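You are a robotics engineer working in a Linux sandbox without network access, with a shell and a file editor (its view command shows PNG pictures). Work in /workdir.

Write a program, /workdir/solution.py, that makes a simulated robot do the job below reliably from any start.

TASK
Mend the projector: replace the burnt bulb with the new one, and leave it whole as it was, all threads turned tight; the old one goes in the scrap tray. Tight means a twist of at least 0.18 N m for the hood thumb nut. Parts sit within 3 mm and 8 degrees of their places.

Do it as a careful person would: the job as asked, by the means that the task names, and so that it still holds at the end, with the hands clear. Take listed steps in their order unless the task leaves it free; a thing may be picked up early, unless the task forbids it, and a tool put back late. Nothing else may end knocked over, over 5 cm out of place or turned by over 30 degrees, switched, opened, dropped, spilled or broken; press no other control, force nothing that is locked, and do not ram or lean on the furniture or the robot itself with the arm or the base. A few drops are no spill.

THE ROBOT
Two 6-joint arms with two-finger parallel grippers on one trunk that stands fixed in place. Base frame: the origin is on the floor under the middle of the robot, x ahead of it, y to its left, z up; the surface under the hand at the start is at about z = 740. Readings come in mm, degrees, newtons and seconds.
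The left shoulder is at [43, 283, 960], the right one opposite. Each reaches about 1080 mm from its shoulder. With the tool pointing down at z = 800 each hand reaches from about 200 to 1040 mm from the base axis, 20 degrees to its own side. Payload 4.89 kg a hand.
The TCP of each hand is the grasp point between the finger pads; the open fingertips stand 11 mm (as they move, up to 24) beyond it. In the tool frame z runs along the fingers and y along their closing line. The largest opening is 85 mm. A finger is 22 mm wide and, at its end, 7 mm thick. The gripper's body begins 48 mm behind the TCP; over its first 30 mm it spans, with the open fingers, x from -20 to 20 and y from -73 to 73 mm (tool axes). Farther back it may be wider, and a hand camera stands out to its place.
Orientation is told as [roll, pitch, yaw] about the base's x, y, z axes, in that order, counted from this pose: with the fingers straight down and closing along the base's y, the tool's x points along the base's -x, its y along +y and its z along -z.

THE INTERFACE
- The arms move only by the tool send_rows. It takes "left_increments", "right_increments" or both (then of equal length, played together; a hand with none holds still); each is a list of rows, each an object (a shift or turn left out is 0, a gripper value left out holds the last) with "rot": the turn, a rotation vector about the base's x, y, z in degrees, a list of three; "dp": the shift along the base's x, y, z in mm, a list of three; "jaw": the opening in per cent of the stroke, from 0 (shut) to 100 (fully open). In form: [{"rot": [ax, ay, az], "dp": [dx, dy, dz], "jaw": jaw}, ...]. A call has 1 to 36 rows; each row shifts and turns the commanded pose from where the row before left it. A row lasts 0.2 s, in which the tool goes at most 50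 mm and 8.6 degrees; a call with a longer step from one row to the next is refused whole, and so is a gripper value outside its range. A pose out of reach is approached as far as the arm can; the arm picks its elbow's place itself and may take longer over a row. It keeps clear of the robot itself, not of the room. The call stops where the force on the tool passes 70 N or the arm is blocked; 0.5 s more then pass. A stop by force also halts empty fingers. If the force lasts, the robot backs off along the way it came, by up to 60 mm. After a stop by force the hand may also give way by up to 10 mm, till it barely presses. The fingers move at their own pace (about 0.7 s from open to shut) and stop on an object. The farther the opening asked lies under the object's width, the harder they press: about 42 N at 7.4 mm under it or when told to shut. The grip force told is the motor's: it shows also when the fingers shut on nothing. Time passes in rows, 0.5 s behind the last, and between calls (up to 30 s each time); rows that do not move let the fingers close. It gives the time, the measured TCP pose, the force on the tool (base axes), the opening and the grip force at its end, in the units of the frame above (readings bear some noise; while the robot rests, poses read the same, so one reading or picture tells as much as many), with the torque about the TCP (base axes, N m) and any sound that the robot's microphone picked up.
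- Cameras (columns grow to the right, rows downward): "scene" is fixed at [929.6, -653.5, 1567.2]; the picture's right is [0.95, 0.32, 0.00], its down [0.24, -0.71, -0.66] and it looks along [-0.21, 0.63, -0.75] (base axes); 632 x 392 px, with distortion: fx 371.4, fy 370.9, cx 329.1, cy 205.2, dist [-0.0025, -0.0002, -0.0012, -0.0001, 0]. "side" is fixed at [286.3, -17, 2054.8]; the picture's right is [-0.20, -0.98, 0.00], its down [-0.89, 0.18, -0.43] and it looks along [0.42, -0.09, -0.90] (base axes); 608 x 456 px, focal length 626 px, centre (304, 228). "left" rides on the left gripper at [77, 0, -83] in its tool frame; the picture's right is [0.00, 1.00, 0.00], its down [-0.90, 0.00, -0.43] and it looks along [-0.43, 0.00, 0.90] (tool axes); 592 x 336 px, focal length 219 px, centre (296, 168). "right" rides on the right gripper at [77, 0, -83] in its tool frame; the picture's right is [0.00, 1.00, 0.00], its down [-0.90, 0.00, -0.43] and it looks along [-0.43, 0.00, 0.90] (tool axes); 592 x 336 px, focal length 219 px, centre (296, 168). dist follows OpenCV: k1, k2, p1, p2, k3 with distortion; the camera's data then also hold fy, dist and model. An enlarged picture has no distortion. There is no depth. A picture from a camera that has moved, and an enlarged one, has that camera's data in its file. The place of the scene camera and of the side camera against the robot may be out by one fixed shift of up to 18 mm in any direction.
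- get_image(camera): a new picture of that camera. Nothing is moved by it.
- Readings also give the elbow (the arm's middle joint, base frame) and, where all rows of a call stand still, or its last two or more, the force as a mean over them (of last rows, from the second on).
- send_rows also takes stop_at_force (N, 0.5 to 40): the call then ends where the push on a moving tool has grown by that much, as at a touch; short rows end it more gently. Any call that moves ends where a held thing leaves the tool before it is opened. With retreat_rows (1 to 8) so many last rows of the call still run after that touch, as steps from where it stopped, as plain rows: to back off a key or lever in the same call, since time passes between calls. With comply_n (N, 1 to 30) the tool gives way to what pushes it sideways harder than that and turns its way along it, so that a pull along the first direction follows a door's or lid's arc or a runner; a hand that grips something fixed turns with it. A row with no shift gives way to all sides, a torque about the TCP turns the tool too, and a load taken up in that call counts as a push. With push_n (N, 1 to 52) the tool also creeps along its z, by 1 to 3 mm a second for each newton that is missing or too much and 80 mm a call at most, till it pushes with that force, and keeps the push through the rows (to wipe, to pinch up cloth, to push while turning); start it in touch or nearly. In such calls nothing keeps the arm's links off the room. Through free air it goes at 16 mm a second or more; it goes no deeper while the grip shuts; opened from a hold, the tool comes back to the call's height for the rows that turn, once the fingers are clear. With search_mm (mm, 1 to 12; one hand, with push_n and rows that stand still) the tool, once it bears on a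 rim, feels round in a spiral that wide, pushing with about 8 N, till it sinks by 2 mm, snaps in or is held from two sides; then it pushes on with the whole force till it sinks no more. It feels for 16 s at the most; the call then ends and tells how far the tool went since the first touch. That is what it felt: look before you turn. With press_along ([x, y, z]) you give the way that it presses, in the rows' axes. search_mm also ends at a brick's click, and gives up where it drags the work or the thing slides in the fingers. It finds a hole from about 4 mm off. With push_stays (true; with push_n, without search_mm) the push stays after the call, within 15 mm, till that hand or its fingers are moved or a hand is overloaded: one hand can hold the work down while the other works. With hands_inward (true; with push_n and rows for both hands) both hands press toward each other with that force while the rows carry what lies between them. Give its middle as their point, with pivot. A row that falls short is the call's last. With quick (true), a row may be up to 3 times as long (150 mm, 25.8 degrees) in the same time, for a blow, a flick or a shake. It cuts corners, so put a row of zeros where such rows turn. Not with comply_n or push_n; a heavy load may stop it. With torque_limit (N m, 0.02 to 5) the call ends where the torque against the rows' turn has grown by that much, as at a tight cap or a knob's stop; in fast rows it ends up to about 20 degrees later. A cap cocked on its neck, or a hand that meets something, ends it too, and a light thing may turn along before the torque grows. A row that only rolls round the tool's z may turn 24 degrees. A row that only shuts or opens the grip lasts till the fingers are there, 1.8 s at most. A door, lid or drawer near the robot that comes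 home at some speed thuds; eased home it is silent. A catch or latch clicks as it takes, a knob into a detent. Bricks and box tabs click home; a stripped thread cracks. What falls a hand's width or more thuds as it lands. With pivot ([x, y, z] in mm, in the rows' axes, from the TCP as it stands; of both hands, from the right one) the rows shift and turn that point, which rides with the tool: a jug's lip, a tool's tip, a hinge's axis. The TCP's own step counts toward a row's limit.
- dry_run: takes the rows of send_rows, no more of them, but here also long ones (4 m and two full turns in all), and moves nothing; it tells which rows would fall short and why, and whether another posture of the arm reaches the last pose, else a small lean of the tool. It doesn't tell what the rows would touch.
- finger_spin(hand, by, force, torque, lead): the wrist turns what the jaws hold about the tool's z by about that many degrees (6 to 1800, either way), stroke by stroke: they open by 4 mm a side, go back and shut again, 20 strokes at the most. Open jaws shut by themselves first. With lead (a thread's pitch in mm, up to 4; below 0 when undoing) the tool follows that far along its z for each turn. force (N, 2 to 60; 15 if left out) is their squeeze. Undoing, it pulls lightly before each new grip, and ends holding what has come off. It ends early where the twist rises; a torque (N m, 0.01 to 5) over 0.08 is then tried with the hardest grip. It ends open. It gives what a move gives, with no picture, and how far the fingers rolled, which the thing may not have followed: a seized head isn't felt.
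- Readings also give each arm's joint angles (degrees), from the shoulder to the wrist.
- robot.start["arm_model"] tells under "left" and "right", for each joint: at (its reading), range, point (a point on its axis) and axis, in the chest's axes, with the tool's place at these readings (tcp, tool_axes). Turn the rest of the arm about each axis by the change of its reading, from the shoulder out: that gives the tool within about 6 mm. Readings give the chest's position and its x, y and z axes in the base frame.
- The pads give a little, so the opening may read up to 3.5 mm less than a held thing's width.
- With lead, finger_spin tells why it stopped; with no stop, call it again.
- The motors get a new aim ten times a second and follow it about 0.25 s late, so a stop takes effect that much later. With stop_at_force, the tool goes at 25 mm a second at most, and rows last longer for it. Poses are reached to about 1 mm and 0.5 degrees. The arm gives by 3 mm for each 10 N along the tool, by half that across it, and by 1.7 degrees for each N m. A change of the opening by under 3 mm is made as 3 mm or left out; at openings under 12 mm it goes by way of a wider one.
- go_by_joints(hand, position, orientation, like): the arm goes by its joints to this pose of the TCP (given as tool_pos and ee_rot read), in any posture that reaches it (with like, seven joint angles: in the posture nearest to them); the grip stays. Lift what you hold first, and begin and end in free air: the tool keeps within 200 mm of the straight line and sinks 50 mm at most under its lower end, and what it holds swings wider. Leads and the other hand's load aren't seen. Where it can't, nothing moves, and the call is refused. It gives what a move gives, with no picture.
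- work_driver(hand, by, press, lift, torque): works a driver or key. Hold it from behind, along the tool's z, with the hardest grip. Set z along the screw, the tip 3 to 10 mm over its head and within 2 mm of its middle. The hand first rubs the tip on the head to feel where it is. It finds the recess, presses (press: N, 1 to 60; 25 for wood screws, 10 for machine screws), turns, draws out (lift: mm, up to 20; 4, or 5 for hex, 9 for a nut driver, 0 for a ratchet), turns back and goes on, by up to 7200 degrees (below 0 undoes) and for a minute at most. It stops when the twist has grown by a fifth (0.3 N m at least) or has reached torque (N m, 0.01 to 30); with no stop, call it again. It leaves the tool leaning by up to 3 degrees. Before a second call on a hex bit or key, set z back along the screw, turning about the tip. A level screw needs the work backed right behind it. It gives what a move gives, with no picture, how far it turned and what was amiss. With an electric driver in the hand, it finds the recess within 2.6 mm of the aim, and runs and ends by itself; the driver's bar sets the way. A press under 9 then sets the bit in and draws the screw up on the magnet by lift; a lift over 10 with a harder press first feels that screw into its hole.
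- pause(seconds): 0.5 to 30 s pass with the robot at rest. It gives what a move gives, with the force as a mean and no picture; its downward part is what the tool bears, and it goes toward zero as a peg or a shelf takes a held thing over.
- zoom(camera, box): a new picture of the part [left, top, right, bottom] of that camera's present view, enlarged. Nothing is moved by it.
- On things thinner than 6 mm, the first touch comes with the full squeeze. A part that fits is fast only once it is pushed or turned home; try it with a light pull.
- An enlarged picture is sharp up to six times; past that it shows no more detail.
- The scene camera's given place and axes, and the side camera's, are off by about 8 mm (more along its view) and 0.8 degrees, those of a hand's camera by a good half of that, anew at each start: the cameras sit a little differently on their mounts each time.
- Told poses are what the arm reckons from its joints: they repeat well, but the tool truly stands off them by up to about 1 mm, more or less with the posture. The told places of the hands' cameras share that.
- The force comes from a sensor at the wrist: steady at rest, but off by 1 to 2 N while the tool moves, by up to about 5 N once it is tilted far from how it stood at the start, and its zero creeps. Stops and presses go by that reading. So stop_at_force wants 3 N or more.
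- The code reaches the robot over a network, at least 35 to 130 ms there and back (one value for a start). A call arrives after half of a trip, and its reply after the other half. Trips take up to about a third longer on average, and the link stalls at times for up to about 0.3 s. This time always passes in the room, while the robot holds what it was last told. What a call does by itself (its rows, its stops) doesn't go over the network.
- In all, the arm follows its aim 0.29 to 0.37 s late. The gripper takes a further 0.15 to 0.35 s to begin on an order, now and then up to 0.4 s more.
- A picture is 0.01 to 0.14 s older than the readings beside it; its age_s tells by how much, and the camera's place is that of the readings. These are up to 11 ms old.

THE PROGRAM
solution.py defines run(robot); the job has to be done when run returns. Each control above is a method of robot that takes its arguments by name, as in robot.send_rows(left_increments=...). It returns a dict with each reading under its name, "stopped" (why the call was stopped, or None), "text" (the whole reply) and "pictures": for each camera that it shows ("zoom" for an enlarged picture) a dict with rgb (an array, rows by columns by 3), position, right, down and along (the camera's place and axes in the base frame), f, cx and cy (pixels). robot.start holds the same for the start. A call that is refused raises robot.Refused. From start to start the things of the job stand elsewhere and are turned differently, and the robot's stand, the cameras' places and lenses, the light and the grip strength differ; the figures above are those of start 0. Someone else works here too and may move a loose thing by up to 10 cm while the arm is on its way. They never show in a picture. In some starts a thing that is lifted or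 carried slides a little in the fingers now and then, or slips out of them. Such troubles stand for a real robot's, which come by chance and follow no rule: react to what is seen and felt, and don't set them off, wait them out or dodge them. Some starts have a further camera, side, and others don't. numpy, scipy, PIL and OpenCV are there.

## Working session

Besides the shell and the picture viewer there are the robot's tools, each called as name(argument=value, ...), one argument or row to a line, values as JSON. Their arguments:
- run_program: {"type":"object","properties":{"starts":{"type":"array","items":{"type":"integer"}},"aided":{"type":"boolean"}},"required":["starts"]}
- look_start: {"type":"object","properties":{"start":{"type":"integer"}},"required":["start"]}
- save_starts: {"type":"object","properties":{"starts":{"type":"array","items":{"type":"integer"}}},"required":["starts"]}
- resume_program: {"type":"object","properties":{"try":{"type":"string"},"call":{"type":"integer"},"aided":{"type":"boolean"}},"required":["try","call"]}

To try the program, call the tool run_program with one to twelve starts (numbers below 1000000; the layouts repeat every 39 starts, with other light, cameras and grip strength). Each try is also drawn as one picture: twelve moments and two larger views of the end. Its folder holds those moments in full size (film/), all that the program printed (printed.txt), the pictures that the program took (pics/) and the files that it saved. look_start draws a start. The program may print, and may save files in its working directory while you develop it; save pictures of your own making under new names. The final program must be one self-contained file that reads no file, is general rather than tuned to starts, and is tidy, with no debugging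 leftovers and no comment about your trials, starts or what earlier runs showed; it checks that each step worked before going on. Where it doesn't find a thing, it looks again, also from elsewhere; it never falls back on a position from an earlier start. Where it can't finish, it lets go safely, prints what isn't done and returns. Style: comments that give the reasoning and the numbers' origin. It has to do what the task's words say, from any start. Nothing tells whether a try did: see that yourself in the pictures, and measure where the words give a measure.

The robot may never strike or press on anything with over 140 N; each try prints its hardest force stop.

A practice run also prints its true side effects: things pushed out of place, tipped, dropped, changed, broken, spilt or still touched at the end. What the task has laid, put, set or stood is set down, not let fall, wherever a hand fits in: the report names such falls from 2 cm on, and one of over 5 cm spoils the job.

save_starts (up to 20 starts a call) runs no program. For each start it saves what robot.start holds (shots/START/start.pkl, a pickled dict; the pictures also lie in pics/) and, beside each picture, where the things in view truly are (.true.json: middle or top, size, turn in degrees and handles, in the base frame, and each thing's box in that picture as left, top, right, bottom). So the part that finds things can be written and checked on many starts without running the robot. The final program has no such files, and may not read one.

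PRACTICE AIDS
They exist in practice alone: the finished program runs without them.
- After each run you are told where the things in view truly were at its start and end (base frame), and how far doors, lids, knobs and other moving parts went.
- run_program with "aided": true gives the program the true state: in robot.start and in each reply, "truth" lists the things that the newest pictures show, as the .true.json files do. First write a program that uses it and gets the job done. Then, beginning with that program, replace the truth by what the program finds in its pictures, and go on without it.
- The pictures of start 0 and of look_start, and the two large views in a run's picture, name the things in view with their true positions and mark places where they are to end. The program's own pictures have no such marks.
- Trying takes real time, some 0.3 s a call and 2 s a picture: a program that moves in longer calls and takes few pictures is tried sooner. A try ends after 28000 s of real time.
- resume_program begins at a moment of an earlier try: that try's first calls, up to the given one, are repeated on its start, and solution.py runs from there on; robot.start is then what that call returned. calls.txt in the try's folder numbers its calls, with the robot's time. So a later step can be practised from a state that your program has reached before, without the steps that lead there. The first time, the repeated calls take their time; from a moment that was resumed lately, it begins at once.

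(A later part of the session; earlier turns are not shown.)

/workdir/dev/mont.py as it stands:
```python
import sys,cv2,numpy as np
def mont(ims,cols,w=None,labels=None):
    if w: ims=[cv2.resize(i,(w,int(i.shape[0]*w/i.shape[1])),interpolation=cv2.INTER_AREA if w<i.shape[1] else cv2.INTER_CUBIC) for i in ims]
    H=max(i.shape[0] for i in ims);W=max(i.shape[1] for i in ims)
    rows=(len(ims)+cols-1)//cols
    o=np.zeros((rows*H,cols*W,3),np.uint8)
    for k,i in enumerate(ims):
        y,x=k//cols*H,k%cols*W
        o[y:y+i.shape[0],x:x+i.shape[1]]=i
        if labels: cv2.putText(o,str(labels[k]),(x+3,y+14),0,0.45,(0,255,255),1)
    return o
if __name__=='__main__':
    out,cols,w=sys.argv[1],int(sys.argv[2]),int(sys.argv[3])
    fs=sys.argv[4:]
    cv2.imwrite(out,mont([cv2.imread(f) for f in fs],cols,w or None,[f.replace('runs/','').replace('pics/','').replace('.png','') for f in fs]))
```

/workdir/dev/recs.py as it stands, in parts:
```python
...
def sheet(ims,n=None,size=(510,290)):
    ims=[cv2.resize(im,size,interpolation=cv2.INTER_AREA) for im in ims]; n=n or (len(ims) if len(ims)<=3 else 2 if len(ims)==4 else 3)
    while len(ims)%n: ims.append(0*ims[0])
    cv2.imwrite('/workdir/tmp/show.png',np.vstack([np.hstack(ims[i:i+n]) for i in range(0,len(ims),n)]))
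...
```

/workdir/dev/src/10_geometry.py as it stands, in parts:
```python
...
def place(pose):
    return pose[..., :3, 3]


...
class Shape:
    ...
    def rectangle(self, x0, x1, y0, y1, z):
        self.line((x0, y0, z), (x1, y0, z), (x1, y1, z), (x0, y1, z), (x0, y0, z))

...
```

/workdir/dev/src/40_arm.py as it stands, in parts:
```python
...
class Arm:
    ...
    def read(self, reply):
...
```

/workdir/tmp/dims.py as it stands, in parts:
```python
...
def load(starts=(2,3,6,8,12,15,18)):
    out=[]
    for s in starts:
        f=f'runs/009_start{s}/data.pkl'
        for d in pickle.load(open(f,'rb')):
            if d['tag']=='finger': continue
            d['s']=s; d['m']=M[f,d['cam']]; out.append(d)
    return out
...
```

```bash
cd /workdir/dev; cat build.sh wrap.py ed.py lg; echo ------; cat recs.py; echo -----; cat show2.py; echo -----; cat sim.py
```

```text
#!/bin/bash
cd /workdir; cat dev/src/[0-8]*.py > solution.py
[ "$1" = final ] || cat dev/wrap.py $1 >> solution.py
python3 -m py_compile solution.py && wc -l solution.py

# ===================== DEV WRAPPER =====================
import sys,os,pickle,time,traceback,functools
_run=run
def run(robot):
    np.set_printoptions(precision=1,suppress=True,linewidth=200)
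    out=sys.stdout; log=open('log.txt','w',buffering=1); S=dict(t=0,truth={},depth=0,n=0,calls=0,job=None); REC=[]; said=[]
    class Tee:
        def write(s,x):
            if x.strip(): log.write(f"## {S['t']:.0f} {x}\n"); said.append(f"{S['t']:.0f}:{x}")
        def flush(s): pass
    def L(*a): log.write(f"{S['t']:5.0f} "+' '*S['depth']+' '.join(map(str,a))+'\n')
    def P(T): return 'None' if T is None else f"{place(T)} tilt{angle_between(axis_of(T),Z):.0f} b{bearing(axis_of(T)) if abs(T[2,2])<.99 else bearing(T[:3,0]):.0f}"
    class R:
        start=robot.start; Refused=robot.Refused
        def __getattr__(s,n):
            def f(**k):
                r=getattr(robot,n)(**k); S['calls']+=1
                S['t']=r.get('time',S['t'])
                if r.get('truth') is not None: S['truth']=r['truth']
                if n=='send_rows':
                    a=[x for x in k if x.endswith('increments')][0]; h=a.split('_')[0]; rows=k[a]; g=lambda x:np.array(r.get(h+'_'+x))
                    L('.',S['calls'],h[0],len(rows),{x:v for x,v in k.items() if x!=a} or '',g('tool_pos'),g('ee_rot'),'F',g('wrist_force'),'Tz',g('wrist_torque')[2],'g',g('finger_gap'),(r['stopped'] or '')[:75],r.get('heard') or '')
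                return r
            return f
    NAMES={'thumb nut':'hood thumb nut','hood':'lamp hood','chimney':'lamp chimney','projector':'projector body'}
    def err(th):
        c=[t for t in S['truth'] if t['name']==NAMES.get(th.name,th.name) and 'centre' in t]
        if not c or th.name=='leaflet': return ''
        if th.pose is None: return 'true '+str([(t['centre'],t['tilt']) for t in c])
        m=th.centre() if th.name!='projector' else place(th.pose@shift((0,-62,69)))
        t=min(c,key=lambda t:norm(t['centre']-m)); return f"err {m-t['centre']} truetilt {t['tilt']}"
    def show(x):
        if isinstance(x,(Thing,Arm)): return x.name
        if isinstance(x,np.ndarray): return P(x) if x.shape==(4,4) else str(x) if x.size<5 else '[]'
        if isinstance(x,tuple): return '('+', '.join(map(show,x))+')'
        return f'{x:.2f}' if isinstance(x,float) else type(x).__name__ if isinstance(x,View) else str(x)
    def trace(cls,name,enter=True):
        f=getattr(cls,name)
        @functools.wraps(f)
        def g(self,*a,**k):
            S['job']=self if isinstance(self,Bench) else S['job']
            if enter: L('>',name,*map(show,a))
            S['depth']+=1; t0=time.process_time(); old=S.get('ctx'); S['ctx']=name
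            th=[x for x in a if isinstance(x,Thing)] or [x.load for x in a if isinstance(x,Arm) and x.load]
            if th: S['thing']=th[0].name
            try: r=f(self,*a,**k)
            finally: S['depth']-=1; S['ctx']=old
            dt=time.process_time()-t0
            if name=='plan' and r: L('<plan',a[0].name,r[0].name,f'grip{angle_between(axis_of(r[1]),-Z):.0f} ->',P(r[2]),f'cpu{dt:.1f}')
            elif not enter: L('<',name,*[x.name for x in th[:1]],show(r),*([P(th[0].pose),err(th[0])] if th else []),f'cpu{dt:.1f}')
            return r
        setattr(cls,name,g)
    for n in 'survey seek gauge take set_aside set_down mount scrap unscrew screw_on insert press_home pull_out park vantage withdraw rummage'.split():
        if hasattr(Repair,n): trace(Repair,n)
    for n in 'inspect spot measure_grip plan'.split(): trace(Repair,n,False)
    G=globals(); _loc=locate; _tm=true_mount; _vi=View.__init__
    def vi(self,picture,hand,mount,gap,white):
        _vi(self,picture,hand,mount,gap,white); self.no=S['calls']
        j=S['job']; REC.append(dict(no=self.no,jpg=cv2.imencode('.png',picture['rgb'])[1],pic={k:picture[k] for k in('f','cx','cy')},hand=hand,mount=mount,gap=gap,white=white,ctx=S.get('ctx'),thing=S.get('thing'),truth=S['truth'],poses=[t.pose for t in j.things],table=j.table,loc=[]))
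    View.__init__=vi
    def loc(sights,pose,pivot,reach,keep=3):
        f=_loc(sights,pose,pivot,reach,keep); d=inv(pivot)@f.pose@inv(pose)@pivot
        L('locate',sights[0].view.no,np.array(reach,float),'->',np.r_[place(d),rotation_between(np.eye(4),d)],f'e{f.edges:.2f} c{f.colours:.2f}')
        [r for r in REC if r['no']==sights[0].view.no][-1]['loc'].append(dict(pose=pose,pivot=pivot,reach=reach,found=tuple(f),step=sights[0].shape.step))
        return f
    def tm(v,t):
        m=_tm(v,t); L('mount',None if m is None else np.r_[place(inv(t)@m),rotation_between(np.eye(4),inv(t)@m)]); return m
    G['locate']=loc; G['true_mount']=tm
    sys.stdout=Tee()
    try:
        if 'hook' in G: hook(S,L)
        _run(R())
    except Exception:
        log.write(traceback.format_exc()); said.append(traceback.format_exc()[-700:])
    finally:
        sys.stdout=out; j=S['job']; pickle.dump(dict(rec=REC,bare=j.bare,inland=j.inland,poses=[t.pose for t in j.things],aims=[(a.name,a.aim) for a in j.arms],start={k:v for k,v in robot.start.items()}),open('data.pkl','wb')); log.close()
    print(' | '.join(said).replace('A thumb nut is turned to','T').replace('Setback: ','!').replace('The projector is mended.','OK')[-900:])
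import glob
def sub(old,new,count=1):
    hits=[f for f in glob.glob('/workdir/dev/src/*.py')+['/workdir/dev/wrap.py'] if old in open(f).read()]
    assert len(hits)==1,(hits,old)
    s=open(hits[0]).read(); assert s.count(old)==count,(s.count(old),old)
    open(hits[0],'w').write(s.replace(old,new))
def swap(start,end,new):
    """replace from `start` up to (not including) `end`"""
    hits=[f for f in glob.glob('/workdir/dev/src/*.py') if start in open(f).read()]
    assert len(hits)==1,(hits,start)
    s=open(hits[0]).read(); i=s.index(start); j=s.index(end,i+1) if end else len(s)
    open(hits[0],'w').write(s[:i]+new+s[j:])
#!/bin/bash
# lg run t0 t1 [all]
awk -v a=$2 -v b=$3 '{t=$1; if(t=="##")t=$2; if(t+0>=a&&t+0<=b)print}' /workdir/runs/$1/log.txt | grep -v '> park' | if [ -n "$4" ]; then cat; else grep -v '^ *[0-9]* *\. '; fi | sed 's/  */ /g; s/\[ /[/g; s/ \]/]/g; s/the force on the tool changed.*/FORCE/; s/stopped in row/row/; s/ cpu0\.[0-9]//; s/-0\.\([] ]\)/0.\1/g' | cut -c1-170
------
exec(open('/workdir/dev/lib.py').read())
class FakeRobot:
    class Refused(Exception): pass
    def __init__(s,start): s.start=start
def load_run(path):
    D=pickle.load(open(path+'/data.pkl','rb')); job=Repair(FakeRobot(D['start'])); job.bare=D['bare']; job.inland=D['inland']; return D,job
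def view_of(r):
    rgb=cv2.imdecode(r['jpg'],1); return View(dict(r['pic'],rgb=rgb),r['hand'],r['mount'],r['gap'],r['white'])
def set_state(job,r):
    for t,p in zip(job.things,r['poses']): t.pose=p
    job.table=r['table']; job.cells[:,2]=r['table']
def thing_of(job,r,l):
    c=[t for t in job.things if t.shape.step==l['step']]
    if not c: return None
    n=[t for t in c if t.name==r['thing']] or c
    return min(n,key=lambda t:1e6 if t.pose is None else norm(place(t.pose)-place(l['pose'])))
def sight_of(job,r,l,v):
    t=thing_of(job,r,l)
    if t is None: return Sight(v,stud_shape())
    return Sight(v,t.shape) if r['ctx'] in('measure_grip','gauge') else job.sight(v,t)
NAMES={'thumb nut':'hood thumb nut','hood':'lamp hood','chimney':'lamp chimney','projector':'projector body'}
def collect(runs,name,pred=lambda r,job:True):
    out=[]
    for p in runs:
        D,job=load_run(p)
        for r in D['rec']:
            if r['thing']==name and r['loc'] and r['ctx']!='gauge':
                set_state(job,r)
                if pred(r,job):
                    v=view_of(r); s=sight_of(job,r,r['loc'][0],v); out.append((p,r,s))
    return out
def tune(items,make,p0,steps,leeway=(2,2,.3,0,0,1),rounds=2):
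    def sc(p):
        sh=make(**p); return np.mean([fit([Sight(s.view,sh,s.others)],pose,shift(place(pose)),leeway).edges for s,pose in items])
    p=dict(p0); best=sc(p); print('start',best)
    for k in range(rounds):
        for n,st in steps.items():
            vals=[p[n]+st*i/2**k for i in (-3,-2,-1,0,1,2,3)]; s=np.array([sc(dict(p,**{n:v})) for v in vals]); sm=np.convolve(np.pad(s,1,'edge'),[.25,.5,.25],'valid')
            p[n]=round(vals[sm.argmax()],2); print(n,p[n],s)
    return p
def sheet(ims,n=None,size=(510,290)):
    ims=[cv2.resize(im,size,interpolation=cv2.INTER_AREA) for im in ims]; n=n or (len(ims) if len(ims)<=3 else 2 if len(ims)==4 else 3)
    while len(ims)%n: ims.append(0*ims[0])
    cv2.imwrite('/workdir/tmp/show.png',np.vstack([np.hstack(ims[i:i+n]) for i in range(0,len(ims),n)]))
def truth_of(r,th,near):
    c=[t for t in r['truth'] if t['name']==NAMES.get(th.name,th.name) and 'centre' in t]
    return min(c,key=lambda t:norm(t['centre']-near)) if c else None
-----
"""show2.py run:no run:no ...   (run like 013_0)"""
exec(open('/workdir/dev/recs.py').read())
ims=[]; cache={}
for a in sys.argv[1:]:
    run,no=a.split(':'); path='/workdir/runs/'+run.replace('_','_start')
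    if path not in cache: cache[path]=load_run(path)
    D,job=cache[path]
    for r in D['rec']:
        if r['no']!=int(no): continue
        v=view_of(r); set_state(job,r); im=np.ascontiguousarray(cv2.imdecode(r['jpg'],1)[...,::-1])
        txt=f"{a} {r['ctx']} {r['thing']}"
        for l,col in zip(r['loc'],[(0,255,0),(255,0,255),(0,255,255),(255,255,255)]):
            draw(sight_of(job,r,l,v),l['found'][0],im,col); txt+=f" e{l['found'][1]:.2f}c{l['found'][2]:.2f}"
        cv2.putText(im,txt,(4,14),0,.5,(0,0,0),3); cv2.putText(im,txt,(4,14),0,.5,(255,255,255),1); ims.append(im)
sheet(ims)
-----
"""kinematic simulator: planning / routing only.  usage: sim.py first last [pslip pmove] [v]"""
exec(open('/workdir/dev/lib.py').read())
import io,contextlib,traceback
START=pickle.load(open('/workdir/runs/012_start5/data.pkl','rb'))['start']
class FakeRobot:
    class Refused(Exception): pass
    start=START
W=dict(rng=None,pslip=0,pmove=0,job=None,v=False)
def P(T): return 'None' if T is None else f"{place(T).round()} tilt{angle_between(axis_of(T),Z):.0f} b{bearing(axis_of(T)) if abs(T[2,2])<.99 else bearing(T[:3,0]):.0f}"
def drop(job,th,at,spread,keep=False):
    rng=W['rng']
    for k in range(500):
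        a=rng.uniform(0,360); p=np.r_[at[:2],740]+turn(Z,a)[:3,0]*rng.uniform(0.3*keep,1)*(spread+k*(not keep))
        if keep: pose=shift((*(p-at)[:2],0))@about(at,turn(Z,rng.uniform(-25,25)))@th.pose
        else:
            rest=th.rests[0] if th is job.hood or 'bulb' in th.name else th.rests[rng.integers(2)]
            pose=shift(p)@turn(Z,rng.uniform(0,360))@rest
        pts=put(pose,th.shape.skin(6))
        if all(s.distance(put(inv(q),pts)).min()>(20 if keep else 0.5) for s,q in job.others(th)) and job.inland[norm(job.cells-p,axis=1).argmin()]>30: return pose
    return th.pose
def follow(self,poses=(),gap=None,still=2,**stops):
    job=W['job']
    if gap is not None: self.gap=gap
    poses=np.array(poses)
    if len(poses):
        if self.spare(poses).min()<-4: print('REACH',round(self.spare(poses).min()),[f.name for f in traceback.extract_stack()[-5:-1]])
        dist=norm(place(poses[-1])-place(self.aim))
        if self.load and dist>15 and W['rng'].random()<W['pslip']*dist/300:
            self.aim=self.pose=poses[W['rng'].integers(len(poses))]; th,self.load=self.load,None; th.pose=self.pose@inv(self.grip)
            th.true=job.seat_of(th) if job.seated(th,th.lift-10) else drop(job,th,th.centre(),20 if th is job.hood else 120)
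            th.pose,th.lost_at=None,place(self.pose); raise Setback(f'the {th.name} slipped to {P(th.true)}')
        self.aim=self.pose=poses[-1]
    if self.load: self.load.pose=self.pose@inv(self.grip)
    self.stopped=''; return False
Arm.follow=follow
class Sim(Repair):
    def survey(s):
        rng=W['rng']
        while True:
            x,y=rng.choice([730,780,830,880]),rng.choice([52,102,152,202,252])
            if (x,y)!=(880,52) or rng.random()<.5: break
        s.projector.pose=shift((x,y,740))
        s.leaflet.pose=shift((x+rng.uniform(235,265),y+rng.uniform(-170,20),740))@turn(Z,rng.uniform(-12,12))@s.leaflet.rests[0]
        while True:
            t=np.array([rng.uniform(680,954),y-rng.uniform(325,480),740]); s.tray.pose=shift(t)@turn(Z,rng.uniform(0,180)); pts=put(s.tray.pose,s.tray.skin)
            if t[1]>-385 and abs(t[0]-x)<130 and all(h.distance(put(inv(q),pts)).min()>20 for h,q in s.others(s.tray)): break
        c=s.cells; s.inland=np.minimum(425-abs(c[:,0]-x+10),695-abs(c[:,1]-y+12)).clip(min=0); s.bare=s.inland.copy()
        for h,q in s.others(): s.bare=np.minimum(s.bare,h.distance(put(inv(q),c+10*Z)))
        for p in s.parts: p.pose=None if p is s.new_bulb else s.seat_of(p)
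        while True:
            p=np.array([rng.uniform(max(534,x-200),910),rng.uniform(max(-256,y-380),min(148,y)),740]); pose=shift(p)@turn(Z,rng.uniform(0,360))@s.new_bulb.rests[0]
            if all(h.distance(put(inv(q)@pose,s.new_bulb.skin)).min()>25 for h,q in s.others()) and not (p[0]>x and p[1]>y-250): break
        s.new_bulb.pose=pose; s.surveyed=True
        print('layout',x,y,'tray',t[:2].round(),'bulb',p[:2].round(),round(bearing(axis_of(pose))))
        for a,(arm,pose) in zip(s.arms,s.lookouts()): a.aim=a.pose=pose
        s.gauge()
    def gauge(s):
        tips=put(s.projector.pose,np.c_[STUDS,[STUD_TIP+8]*2]); s.vantage(s.arms[0],tips.mean(0),70,tips)
    def inspect(s,arm,th,reach=15,height=0):
        if sys._getframe(1).f_code.co_name in('take','look_at_tray') and reach>10 and not s.seated(th) and W['rng'].random()<W['pmove']:
            th.true=drop(s,th,th.centre(),100,True); print('moved',th.name,P(th.true)); return False
        return True
    def seek(s,*things):
        for t in things:
            arm=s.nearest_arm(t.lost_at); s.call_in(arm); s.travel(arm,arm.drawn_in(shift((*t.lost_at[:2],1040))@DOWN)); t.pose=t.true
    def measure_grip(s,arm): pass
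    def shut(s,arm,part): arm.gap=part.width
    def lower(s,arm,target,slow):
        arm.move(shift((7*(arm.load in s.nuts and target[2,3]>800))*Z)@target@arm.grip); return 0
    def unscrew(s,arm,nut,grip):
        s.fresh_grip(arm,nut,grip,1); t=s.stroke(arm,nut,1)
        if t<.5: print('short stroke',round(t,2))
        arm.load,arm.grip=nut,grip
    def screw_on(s,arm,nut,grip):
        arm.load,nut.pose=None,s.seat_of(nut); t=s.stroke(arm,nut,-1)
        if t<.5: print('short stroke',round(t,2))
        return True
    def pull_out(s,arm): pass
    def press_home(s,arm): return True
    def take(s,arm,part,grip):
        W["n"]+=1
        if W["n"]>(22 if not W["pslip"] else 45): raise RuntimeError("loop "+part.name)
        if W['v']: print('take',arm.name,part.name,P(part.pose),'grip',round(angle_between(axis_of(grip),-Z)))
        super().take(arm,part,grip)
    def set_down(s,arm,target,*a):
        if W['v']: print('  set_down',P(target))
        super().set_down(arm,target,*a)
def one(seed):
    W['rng']=np.random.default_rng(seed); W['n']=0; job=W['job']=Sim(FakeRobot()); out=io.StringIO(); t0=time.process_time()
    with contextlib.redirect_stdout(out):
        try: job.work(); job.withdraw()
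        except RuntimeError as e: print(e)
        except Exception: traceback.print_exc(file=out)
    return seed,len(job.finished)==6,W['n'],time.process_time()-t0,out.getvalue()
if __name__=='__main__':
    import multiprocessing as mp
    a=sys.argv[1:]; W['v']='v' in a; a=[x for x in a if x!='v']
    if len(a)>2: W['pslip'],W['pmove']=float(a[2]),float(a[3])
    R=mp.Pool(2).map(one,range(int(a[0]),int(a[1])),1)
    for seed,ok,n,t,out in R:
        lines=out.strip().split('\n'); odd=[l for l in lines[1:] if not any(k in l for k in('slipped','moved','not where'))]
        if W['v']: print(seed,ok,n,out)
        elif not ok or odd: print(seed,'ok' if ok else 'FAIL',n,lines[0][7:],'|',' | '.join(dict.fromkeys(odd if ok else lines[1:]))[-170:].replace('Setback: ',''))
    print('ok',sum(r[1] for r in R),'of',len(R),'takes',np.bincount([r[2] for r in R])[10:],'cpu',np.mean([r[3] for r in R]).round(1))
```

View /workdir/start0/pics/000_scene.png

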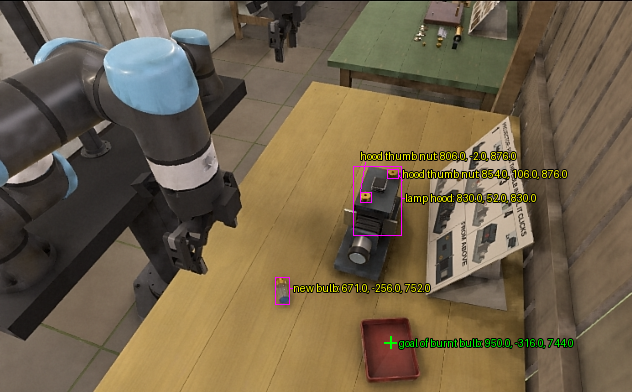

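```bash
cd /workdir; for s in 0 1 2 3 4 6 7 9 10 11 13 17; do echo "$s: $(grep '^##' runs/013_start$s/log.txt | sed 's/## //; s/Setback: //; s/A thumb nut is turned to//' | tr '\n' '|' | cut -c1-420)"; done; grep -n 'burnt' runs/013_start10/log.txt | head -40 | sed 's/  */ /g' | cut -c1-170
```

```text
0: 372 the burnt bulb needs another grip.|394 the burnt bulb is not between the fingers.|409 the burnt bulb needs another grip.|418 the burnt bulb needs another grip.|429 the burnt bulb is not where it was.|502 the burnt bulb is not where it was.|888  0.34 N m.|1042  0.28 N m.|1052 The projector is mended.|
1: 417 the burnt bulb is not where it was.|795  0.32 N m.|827 the thumb nut slipped out of the fingers.|972  0.33 N m.|982 The projector is mended.|
2: 457 the new bulb is not where it was.|837  0.30 N m.|982  0.29 N m.|992 The projector is mended.|
3: 383 the burnt bulb needs another grip.|391 the burnt bulb needs another grip.|455 the burnt bulb is not where it was.|921  0.32 N m.|1070  0.32 N m.|1080 The projector is mended.|
4: 484 the new bulb is not where it was.|818  0.37 N m.|964  0.28 N m.|974 The projector is mended.|
6: 435 the burnt bulb is not where it was.|516 the new bulb is not between the fingers.|525 the new bulb is not between the fingers.|534 the new bulb is not between the fingers.|544 the new bulb is not between the fingers.|553 the new bulb is not between the fingers.|562 the new bulb is not between the fingers.|569 Not done, not in its final place: new bulb, chimney, hood, thumb nut, thumb nut.|
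7: 175 the thumb nut slipped out of the fingers.|539 the new bulb does not sit right.|592 the new bulb does not sit right.|864  0.28 N m.|931 the fingers did not close on the thumb nut.|939 a stud was not made out.|939 a stud was not made out.|939 a stud was not made out.|939 a stud was not made out.|939 a stud was not made out.|948 Not done, not in its final place: thumb nut.|
9: 464 the tray needs another grip.|489 the burnt bulb is not where it was.|904  0.33 N m.|1048  0.37 N m.|1058 The projector is mended.|
10: 418 the burnt bulb is not where it was.|446 the burnt bulb is not where it was.|468 the burnt bulb is not where it was.|493 the burnt bulb is not where it was.|514 the burnt bulb is not where it was.|535 the burnt bulb is not where it was.|552 the burnt bulb is not where it was.|572 the burnt bulb is not where it was.|593 the burnt bulb is not where it was.|613 the burnt bulb is not where it was.|633 the burnt bulb i
11: 333 the hood slipped out of the fingers.|393 the hood is not where it was.|448 no hand can get at the hood.|448 no hand can get at the hood.|448 no hand can get at the hood.|448 no hand can get at the hood.|448 no hand can get at the hood.|448 no hand can get at the hood.|464 Not done, not in its final place: burnt bulb, new bulb, chimney, hood, thumb nut, thumb nut.|
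13: 442 the burnt bulb is not where it was.|472 the burnt bulb needs another grip.|480 the burnt bulb is not where it was.|507 the burnt bulb is not where it was.|531 the burnt bulb is not where it was.|556 the burnt bulb is not where it was.|582 the burnt bulb is not where it was.|605 the burnt bulb is not where it was.|630 the burnt bulb is not where it was.|651 the burnt bulb is not where it was.|672 the burnt bulb is
17: 444 the tray needs another grip.|461 the burnt bulb is not where it was.|502 the burnt bulb came down on something.|518 the burnt bulb is not where it was.|563 the burnt bulb came down on something.|579 the burnt bulb is not where it was.|764 the new bulb does not sit right.|1059  0.33 N m.|1206  0.34 N m.|1216 The projector is mended.|
253: 364 > scrap burnt bulb
254: 364 < plan burnt bulb None [730.2 51.9 771.8] tilt0 b-0 cpu0.0
255: 364 > set_aside burnt bulb
256: 364 <plan burnt bulb left grip0 -> [450. 30. 739.8] tilt0 b-45 cpu0.0
257: 364 > take left burnt bulb [ 0. 0. 59.9] tilt180 b-165
264: 371 < inspect burnt bulb True [730.2 52.1 771.8] tilt0 b-0 err [ 0.2 0.1 -0.2] truetilt 0 cpu0.2
268: 376 < inspect burnt bulb True [730.6 52.1 771.8] tilt0 b-0 err [ 0.6 0.1 -0.2] truetilt 0 cpu0.1
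278: 386 < measure_grip burnt bulb None [730.3 51.9 796.3] tilt0 b-0 err [ 0.3 -0.1 0.3] truetilt 0 cpu0.3
285: 392 < measure_grip burnt bulb None [468.5 19.3 767.9] tilt36 b150 err [ 1. -0.7 2.3] truetilt 0 cpu0.3
292: 403 < inspect burnt bulb True [470.9 27.6 739.8] tilt0 b-45 err [ 8.9 3.6 20.8] truetilt 90 cpu0.2
293: 403 > scrap burnt bulb
294: 403 <plan burnt bulb right grip45 -> [ 883.9 -222.7 756.3] tilt90 b-76 cpu0.3
295: 403 > take right burnt bulb [ -3.5 -13.2 51.7] tilt135 b75
303: 418 < inspect burnt bulb False [470.9 27.6 739.8] tilt0 b-45 err [ 8.9 3.6 20.8] truetilt 90 cpu0.2
304:## 418 Setback: the burnt bulb is not where it was.
305: 418 > seek burnt bulb
313: 432 < inspect burnt bulb True [1013.1 -763.7 752.3] tilt90 b129 err [ 529.7 -761.2 -0.7] truetilt 90 cpu0.3
314: 432 < spot burnt bulb None [1013.1 -763.7 752.3] tilt90 b129 err [ 529.7 -761.2 -0.7] truetilt 90 cpu2.1
315: 432 > scrap burnt bulb
316: 432 <plan burnt bulb right grip60 -> [ 926.3 -256. 756.3] tilt90 b179 cpu0.1
317: 432 > take right burnt bulb [-15.5 0. 44.9] tilt120 b-0
326: 446 < inspect burnt bulb False [1013.1 -763.7 752.3] tilt90 b129 err [ 529.7 -761.2 -0.7] truetilt 90 cpu3.9
327:## 446 Setback: the burnt bulb is not where it was.
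328: 446 > seek burnt bulb
333: 458 < inspect burnt bulb True [ 913.8 -764.3 739.8] tilt0 b0 err [ 451.8 -788.3 20.8] truetilt 90 cpu0.1
334: 458 < spot burnt bulb None [ 913.8 -764.3 739.8] tilt0 b0 err [ 451.8 -788.3 20.8] truetilt 90 cpu1.8
335: 458 > scrap burnt bulb
336: 458 <plan burnt bulb right grip45 -> [ 883.9 -222.7 756.3] tilt90 b-76 cpu0.1
337: 458 > take right burnt bulb [-11.9 6.8 51.7] tilt135 b-30
344: 468 < inspect burnt bulb False [ 913.8 -764.3 739.8] tilt0 b0 err [ 451.8 -788.3 20.8] truetilt 90 cpu3.6
345:## 468 Setback: the burnt bulb is not where it was.
346: 468 > seek burnt bulb
352: 479 < inspect burnt bulb False [ 910.5 -775. 739.8] tilt0 b0 err [ 448.5 -799. 20.8] truetilt 90 cpu2.3
355: 479 < inspect burnt bulb True [ 890.7 -746.9 739.8] tilt0 b-0 err [ 428.7 -770.9 20.8] truetilt 90 cpu2.8
356: 479 < spot burnt bulb None [ 890.7 -746.9 739.8] tilt0 b-0 err [ 428.7 -770.9 20.8] truetilt 90 cpu6.7
357: 479 > scrap burnt bulb
358: 479 <plan burnt bulb right grip45 -> [ 883.9 -222.7 756.3] tilt90 b-76 cpu0.1
359: 479 > take right burnt bulb [-11.9 6.8 51.7] tilt135 b-30
366: 493 < inspect burnt bulb False [ 890.7 -746.9 739.8] tilt0 b-0 err [ 428.7 -770.9 20.8] truetilt 90 cpu3.6
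367:## 493 Setback: the burnt bulb is not where it was.
```

```bash
cd /workdir; dev/lg 013_start10 385 470 | grep -v '^[0-9]* >' ; 
```

```text
 386 locate 205 [6. 1.4 9. 0. 0. 0.] -> [0.8 0.1 -0.9 0. 0. 0.] e0.91 c0.93
 386 locate 205 [9. 1.4 12. 1. 20. 1.] -> [-4.5 0. 8.5 0. -39. 0.] e1.00 c1.00
 386 < measure_grip burnt bulb None [730.3 51.9 796.3] tilt0 b-0 err [0.3 -0.1 0.3] truetilt 0
 386 > set_down left [450. 30. 739.8] tilt0 b-45
 392 locate 209 [6. 1.4 9. 0. 0. 0.] -> [0. 0. -0.1 0. 0. 0.] e0.89 c0.99
 392 locate 209 [9. 1.4 12. 1. 20. 1.] -> [3.6 0. 0.2 0. -36.3 0.] e1.00 c0.97
 392 < measure_grip burnt bulb None [468.5 19.3 767.9] tilt36 b150 err [1. -0.7 2.3] truetilt 0
 403 locate 215 [15. 15. 0. 0. 0. 0.] -> [20.9 -2.4 0. 0. 0. 0.] e0.76 c0.78
 403 < inspect burnt bulb True [470.9 27.6 739.8] tilt0 b-45 err [8.9 3.6 20.8] truetilt 90
 403 > scrap burnt bulb
 403 <plan burnt bulb right grip45 -> [883.9 -222.7 756.3] tilt90 b-76
 403 > take right burnt bulb [-3.5 -13.2 51.7] tilt135 b75
 418 locate 221 [15. 15. 0. 0. 0. 0.] -> [16.9 16.5 0. 0. 0. 0.] e0.30 c0.29
 418 < inspect burnt bulb False [470.9 27.6 739.8] tilt0 b-45 err [8.9 3.6 20.8] truetilt 90
## 418 Setback: the burnt bulb is not where it was.
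 418 > seek burnt bulb
 432 locate 228 [8. 8. 0. 0. 0. 13.6] -> [-16.5 -2.7 0. 0. 0. -4.2] e0.62 c0.96
 432 < inspect burnt bulb True [1013.1 -763.7 752.3] tilt90 b129 err [529.7 -761.2 -0.7] truetilt 90
 432 < spot burnt bulb None [1013.1 -763.7 752.3] tilt90 b129 err [529.7 -761.2 -0.7] truetilt 90 cpu2.1
 432 > scrap burnt bulb
 432 <plan burnt bulb right grip60 -> [926.3 -256. 756.3] tilt90 b179
 432 > take right burnt bulb [-15.5 0. 44.9] tilt120 b-0
 446 locate 234 [15. 15. 0. 0. 0. 20.] -> [3.4 3.4 0. 0. 0. 3.8] e0.42 c0.84
 446 locate 234 [15. 15. 8. 0. 12. 20.] -> [-9.2 17.6 1.9 -0.1 -27. -4.2] e0.60 c0.92
 446 < inspect burnt bulb False [1013.1 -763.7 752.3] tilt90 b129 err [529.7 -761.2 -0.7] truetilt 90 cpu3.9
## 446 Setback: the burnt bulb is not where it was.
 446 > seek burnt bulb
 458 locate 239 [8. 8. 0. 0. 0. 0.] -> [0.3 1.7 0. 0. 0. 0.] e0.65 c0.76
 458 < inspect burnt bulb True [913.8 -764.3 739.8] tilt0 b0 err [451.8 -788.3 20.8] truetilt 90
 458 < spot burnt bulb None [913.8 -764.3 739.8] tilt0 b0 err [451.8 -788.3 20.8] truetilt 90 cpu1.8
 458 > scrap burnt bulb
 458 <plan burnt bulb right grip45 -> [883.9 -222.7 756.3] tilt90 b-76
 458 > take right burnt bulb [-11.9 6.8 51.7] tilt135 b-30
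 468 locate 243 [15. 15. 0. 0. 0. 0.] -> [-11.8 -19.4 0. 0. 0. 0.] e0.33 c0.32
 468 locate 243 [15. 15. 8. 12. 12. 0.] -> [-0.5 -18.9 -12.6 23.6 1. 0.3] e0.44 c0.53
 468 < inspect burnt bulb False [913.8 -764.3 739.8] tilt0 b0 err [451.8 -788.3 20.8] truetilt 90 cpu3.6
## 468 Setback: the burnt bulb is not where it was.
 468 > seek burnt bulb
```

```bash
cd /workdir; python3 dev/show2.py 013_10:205 013_10:215 013_10:221 013_10:227 013_10:228 013_10:239
```

```text
(no output)
```

View /workdir/tmp/show.png

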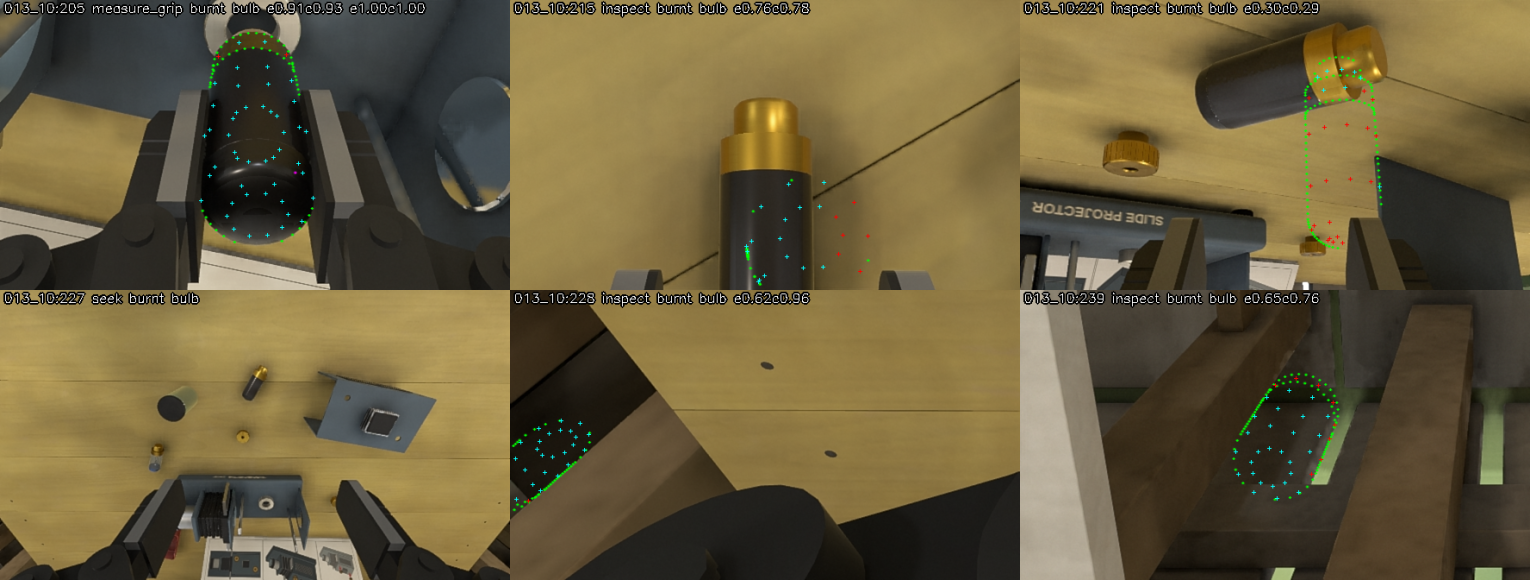

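```bash
cd /workdir; cat dev/lib.py; cat > tmp/maps.py <<'E'
exec(open('/workdir/dev/recs.py').read())
ims=[]
for p in sorted(glob.glob('/workdir/runs/'+sys.argv[1]+'_start*')):
    D=pickle.load(open(p+'/data.pkl','rb')); b=D['bare'].reshape(120,-1); i=D['inland'].reshape(120,-1)
    im=np.zeros(b.shape+(3,),np.uint8); im[i>0]=(0,0,160); im[b>0]=(80,200,220)
    x,y=place(D['poses'][0])[:2]; im=cv2.resize(im,None,fx=2,fy=2,interpolation=0)
    f=lambda x,y:(int((y+1000)/5),int((x-200)/5))
    cv2.rectangle(im,f(x-435,y-707),f(x+415,y+683),(0,255,0),1); cv2.putText(im,p[-10:],(4,14),0,.5,(255,255,255),1); ims.append(im)
sheet(ims,4,(402,240))
E
python3 tmp/maps.py 013
```

```text
import glob,pickle,sys,time
sys.path.insert(0,'/workdir/dev')
from mont import mont
for _f in sorted(glob.glob('/workdir/dev/src/[0-8]*.py')): exec(compile(open(_f).read(),_f,'exec'))
np.set_printoptions(precision=2,suppress=True,linewidth=170)
def hand_of(d):
    T=np.eye(4);T[:3,:3]=d['R'];T[:3,3]=d['p'];return T
def told_of(d):
    c=d['c'];T=np.eye(4);T[:3,:3]=Rotation.from_matrix(np.c_[c['right'],c['down'],c['along']]).as_matrix();T[:3,3]=c['position']
    return inv(hand_of(d))@T
def draw(s,pose,im=None,col=(0,255,0),spots=True,k=1):
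    v=s.view
    if im is None: im=cv2.resize(np.ascontiguousarray((v.rgb[...,::-1]-2).clip(0,255).astype('u1')),None,fx=k,fy=k,interpolation=cv2.INTER_CUBIC)
    P,T,f=s.outline(pose); f=f&s.showing(P)[2]
    for u in v.project(P[f])[0]: cv2.circle(im,tuple(int(a) for a in np.round(((u+.5)*k-.5)*8)),7,col,-1,cv2.LINE_AA,3)
    if spots and len(s.shape.spots):
        S=s.shape.spots[:,:3]; r,c,sh=s.showing(put(pose,S)); sh&=~s.shape.hides(S,put(inv(pose),s.eye))
        val=v.colours[s.shape.spots[:,3].astype(int),r,c]
        for a,b,w in zip(r[sh],c[sh],val[sh]): cv2.drawMarker(im,(int(b*k),int(a*k)),(255,255,0) if w>.5 else (0,0,255),0,4)
    return im
def dpose(a,b):
    d=inv(a)@b; return np.r_[place(d),rotation_between(np.eye(4),d)]
```

View /workdir/tmp/show.png

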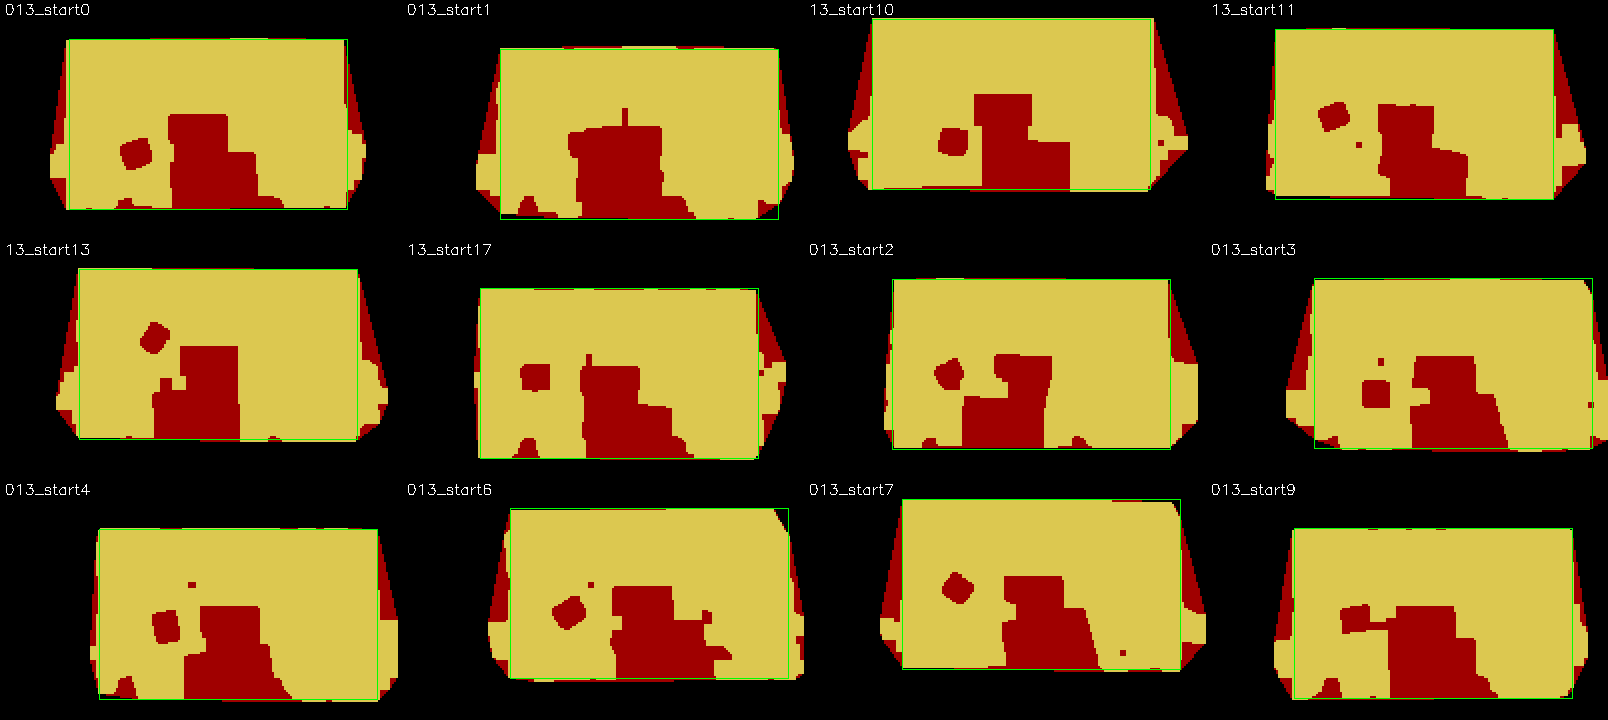

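```bash
cd /workdir; dev/lg 013_start7 168 178 a; echo; dev/lg 013_start1 815 829 a; echo; dev/lg 013_start11 322 336 a; grep -l 'left the tool' runs/*/log.txt runs/*/printed.txt 2>/dev/null; ls runs | tr '\n' ' '
```

```text
 170 . 92 l 20 [749.5 379.8 918.3] [-0.1 0.1 11.7] F [-0.3 -0.3 0.1] Tz -0.01 g 25.6 
 172 . 93 l 7 [749. 379.1 787.5] [-0.1 0.1 11.7] F [-0.2 -0.2 0.2] Tz -0.02 g 14.4 row 7 (left hand): the held thing left the tool; the commanded p 
## 175 Setback: the thumb nut slipped out of the fingers.
 175 > seek thumb nut
 178 . 95 l 8 [748.6 379.3 1040.1] [-0.1 0.1 11.7] F [0. -0.4 -0.1] Tz -0.02 g 17.2 

 818 . 431 l 13 {'stop_at_force': 5} [830.4 379.4 765.9] [0. 0.1 12.] F [0.1 -0.7 -1.4] Tz 0.0 g 35.5 
 818 locate 432 [4. 4. 0. 0. 0. 0.] -> [0.4 -0.1 0. 0. 0. 0.] e1.00 c0.99
 818 < inspect thumb nut True [830.8 379.9 739.3] tilt0 b12 err [0.8 -0.1 -0.7] truetilt 0
 819 . 433 l 3 [830.4 379.3 766.] [0. 0.1 12.] F [0.2 -0.8 -1.4] Tz 0.01 g 25.6 
 822 . 434 l 7 {'stop_at_force': 15} [830.9 379.7 786.] [0. 0.1 11.9] F [0.5 -1.1 -2.4] Tz -0.03 g 25.6 
 822 locate 435 [6. 1.4 9. 0. 0. 0.] -> [0.7 -0.5 -1. 0. 0. 0.] e1.00 c0.97
 822 locate 435 [9. 1.4 12. 1. 20. 1.] -> [1.8 -0.3 -2.4 0.8 3.9 0.] e0.93 c1.00
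 822 < measure_grip thumb nut None [830.7 379.7 760.3] tilt0 b12 err [-0.3 0.7 0.3] truetilt 0
 824 . 436 l 7 [830.9 379.4 916.] [0. 0.1 12.] F [0.2 -1.3 -2.1] Tz -0.01 g 16.3 row 7 (left hand): the held thing left the tool; the commanded p thud
## 827 Setback: the thumb nut slipped out of the fingers.
 827 > seek thumb nut
 829 . 438 l 5 [830.7 379.1 1039.2] [0. 0.1 12.] F [0.5 -1. -2.1] Tz -0.02 g 16.3 

 326 . 164 l 19 {'stop_at_force': 5} [780.3 52.3 892.1] [-0.1 0.1 -0.2] F [0.8 0.1 0.3] Tz -0.03 g 46.1 
 326 locate 165 [4. 4. 0. 0. 0. 2.1] -> [0.3 0.2 0. 0. 0. 0.] e0.80 c1.00
 326 < inspect hood True [780.3 52.2 771.8] tilt0 b-0 err [0.3 0.2 -1.7] truetilt 0
 328 . 166 l 3 [780.3 52.3 892.1] [-0.1 0.1 -0.2] F [0.3 -0.5 0.3] Tz 0.01 g 36.0 
 330 . 167 l 26 {'stop_at_force': 15} [780.2 52.3 935.7] [-0.1 0. -0.2] F [0.4 0.1 0.] Tz -0.03 g 27.2 row 9 (left hand): the held thing left the tool; the commanded p 
## 333 Setback: the hood slipped out of the fingers.
 333 > seek hood
 335 . 169 l 5 [780. 52.6 1039.4] [-0.1 0.1 -0.2] F [0.1 0.1 0.2] Tz -0.01 g 27.2 
runs/009_start3/log.txt
runs/009_start7/log.txt
runs/012_start11/log.txt
runs/013_start1/log.txt
runs/013_start11/log.txt
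runs/013_start7/log.txt
002_start0 003_start0 004_start0 005_start0 006_start0 007_start0 007_start2 007_start3 007_start6 008_start0 008_start1 008_start10 008_start16 008_start6 008_start8 009_start12 009_start15 009_start18 009_start2 009_start3 009_start6 009_start7 009_start8 010_start0 011_start2 011_start5 012_start11 012_start2 012_start5 013_start0 013_start1 013_start10 013_start11 013_start13 013_start17 013_start2 013_start3 013_start4 013_start6 013_start7 013_start9 014_start2 
```

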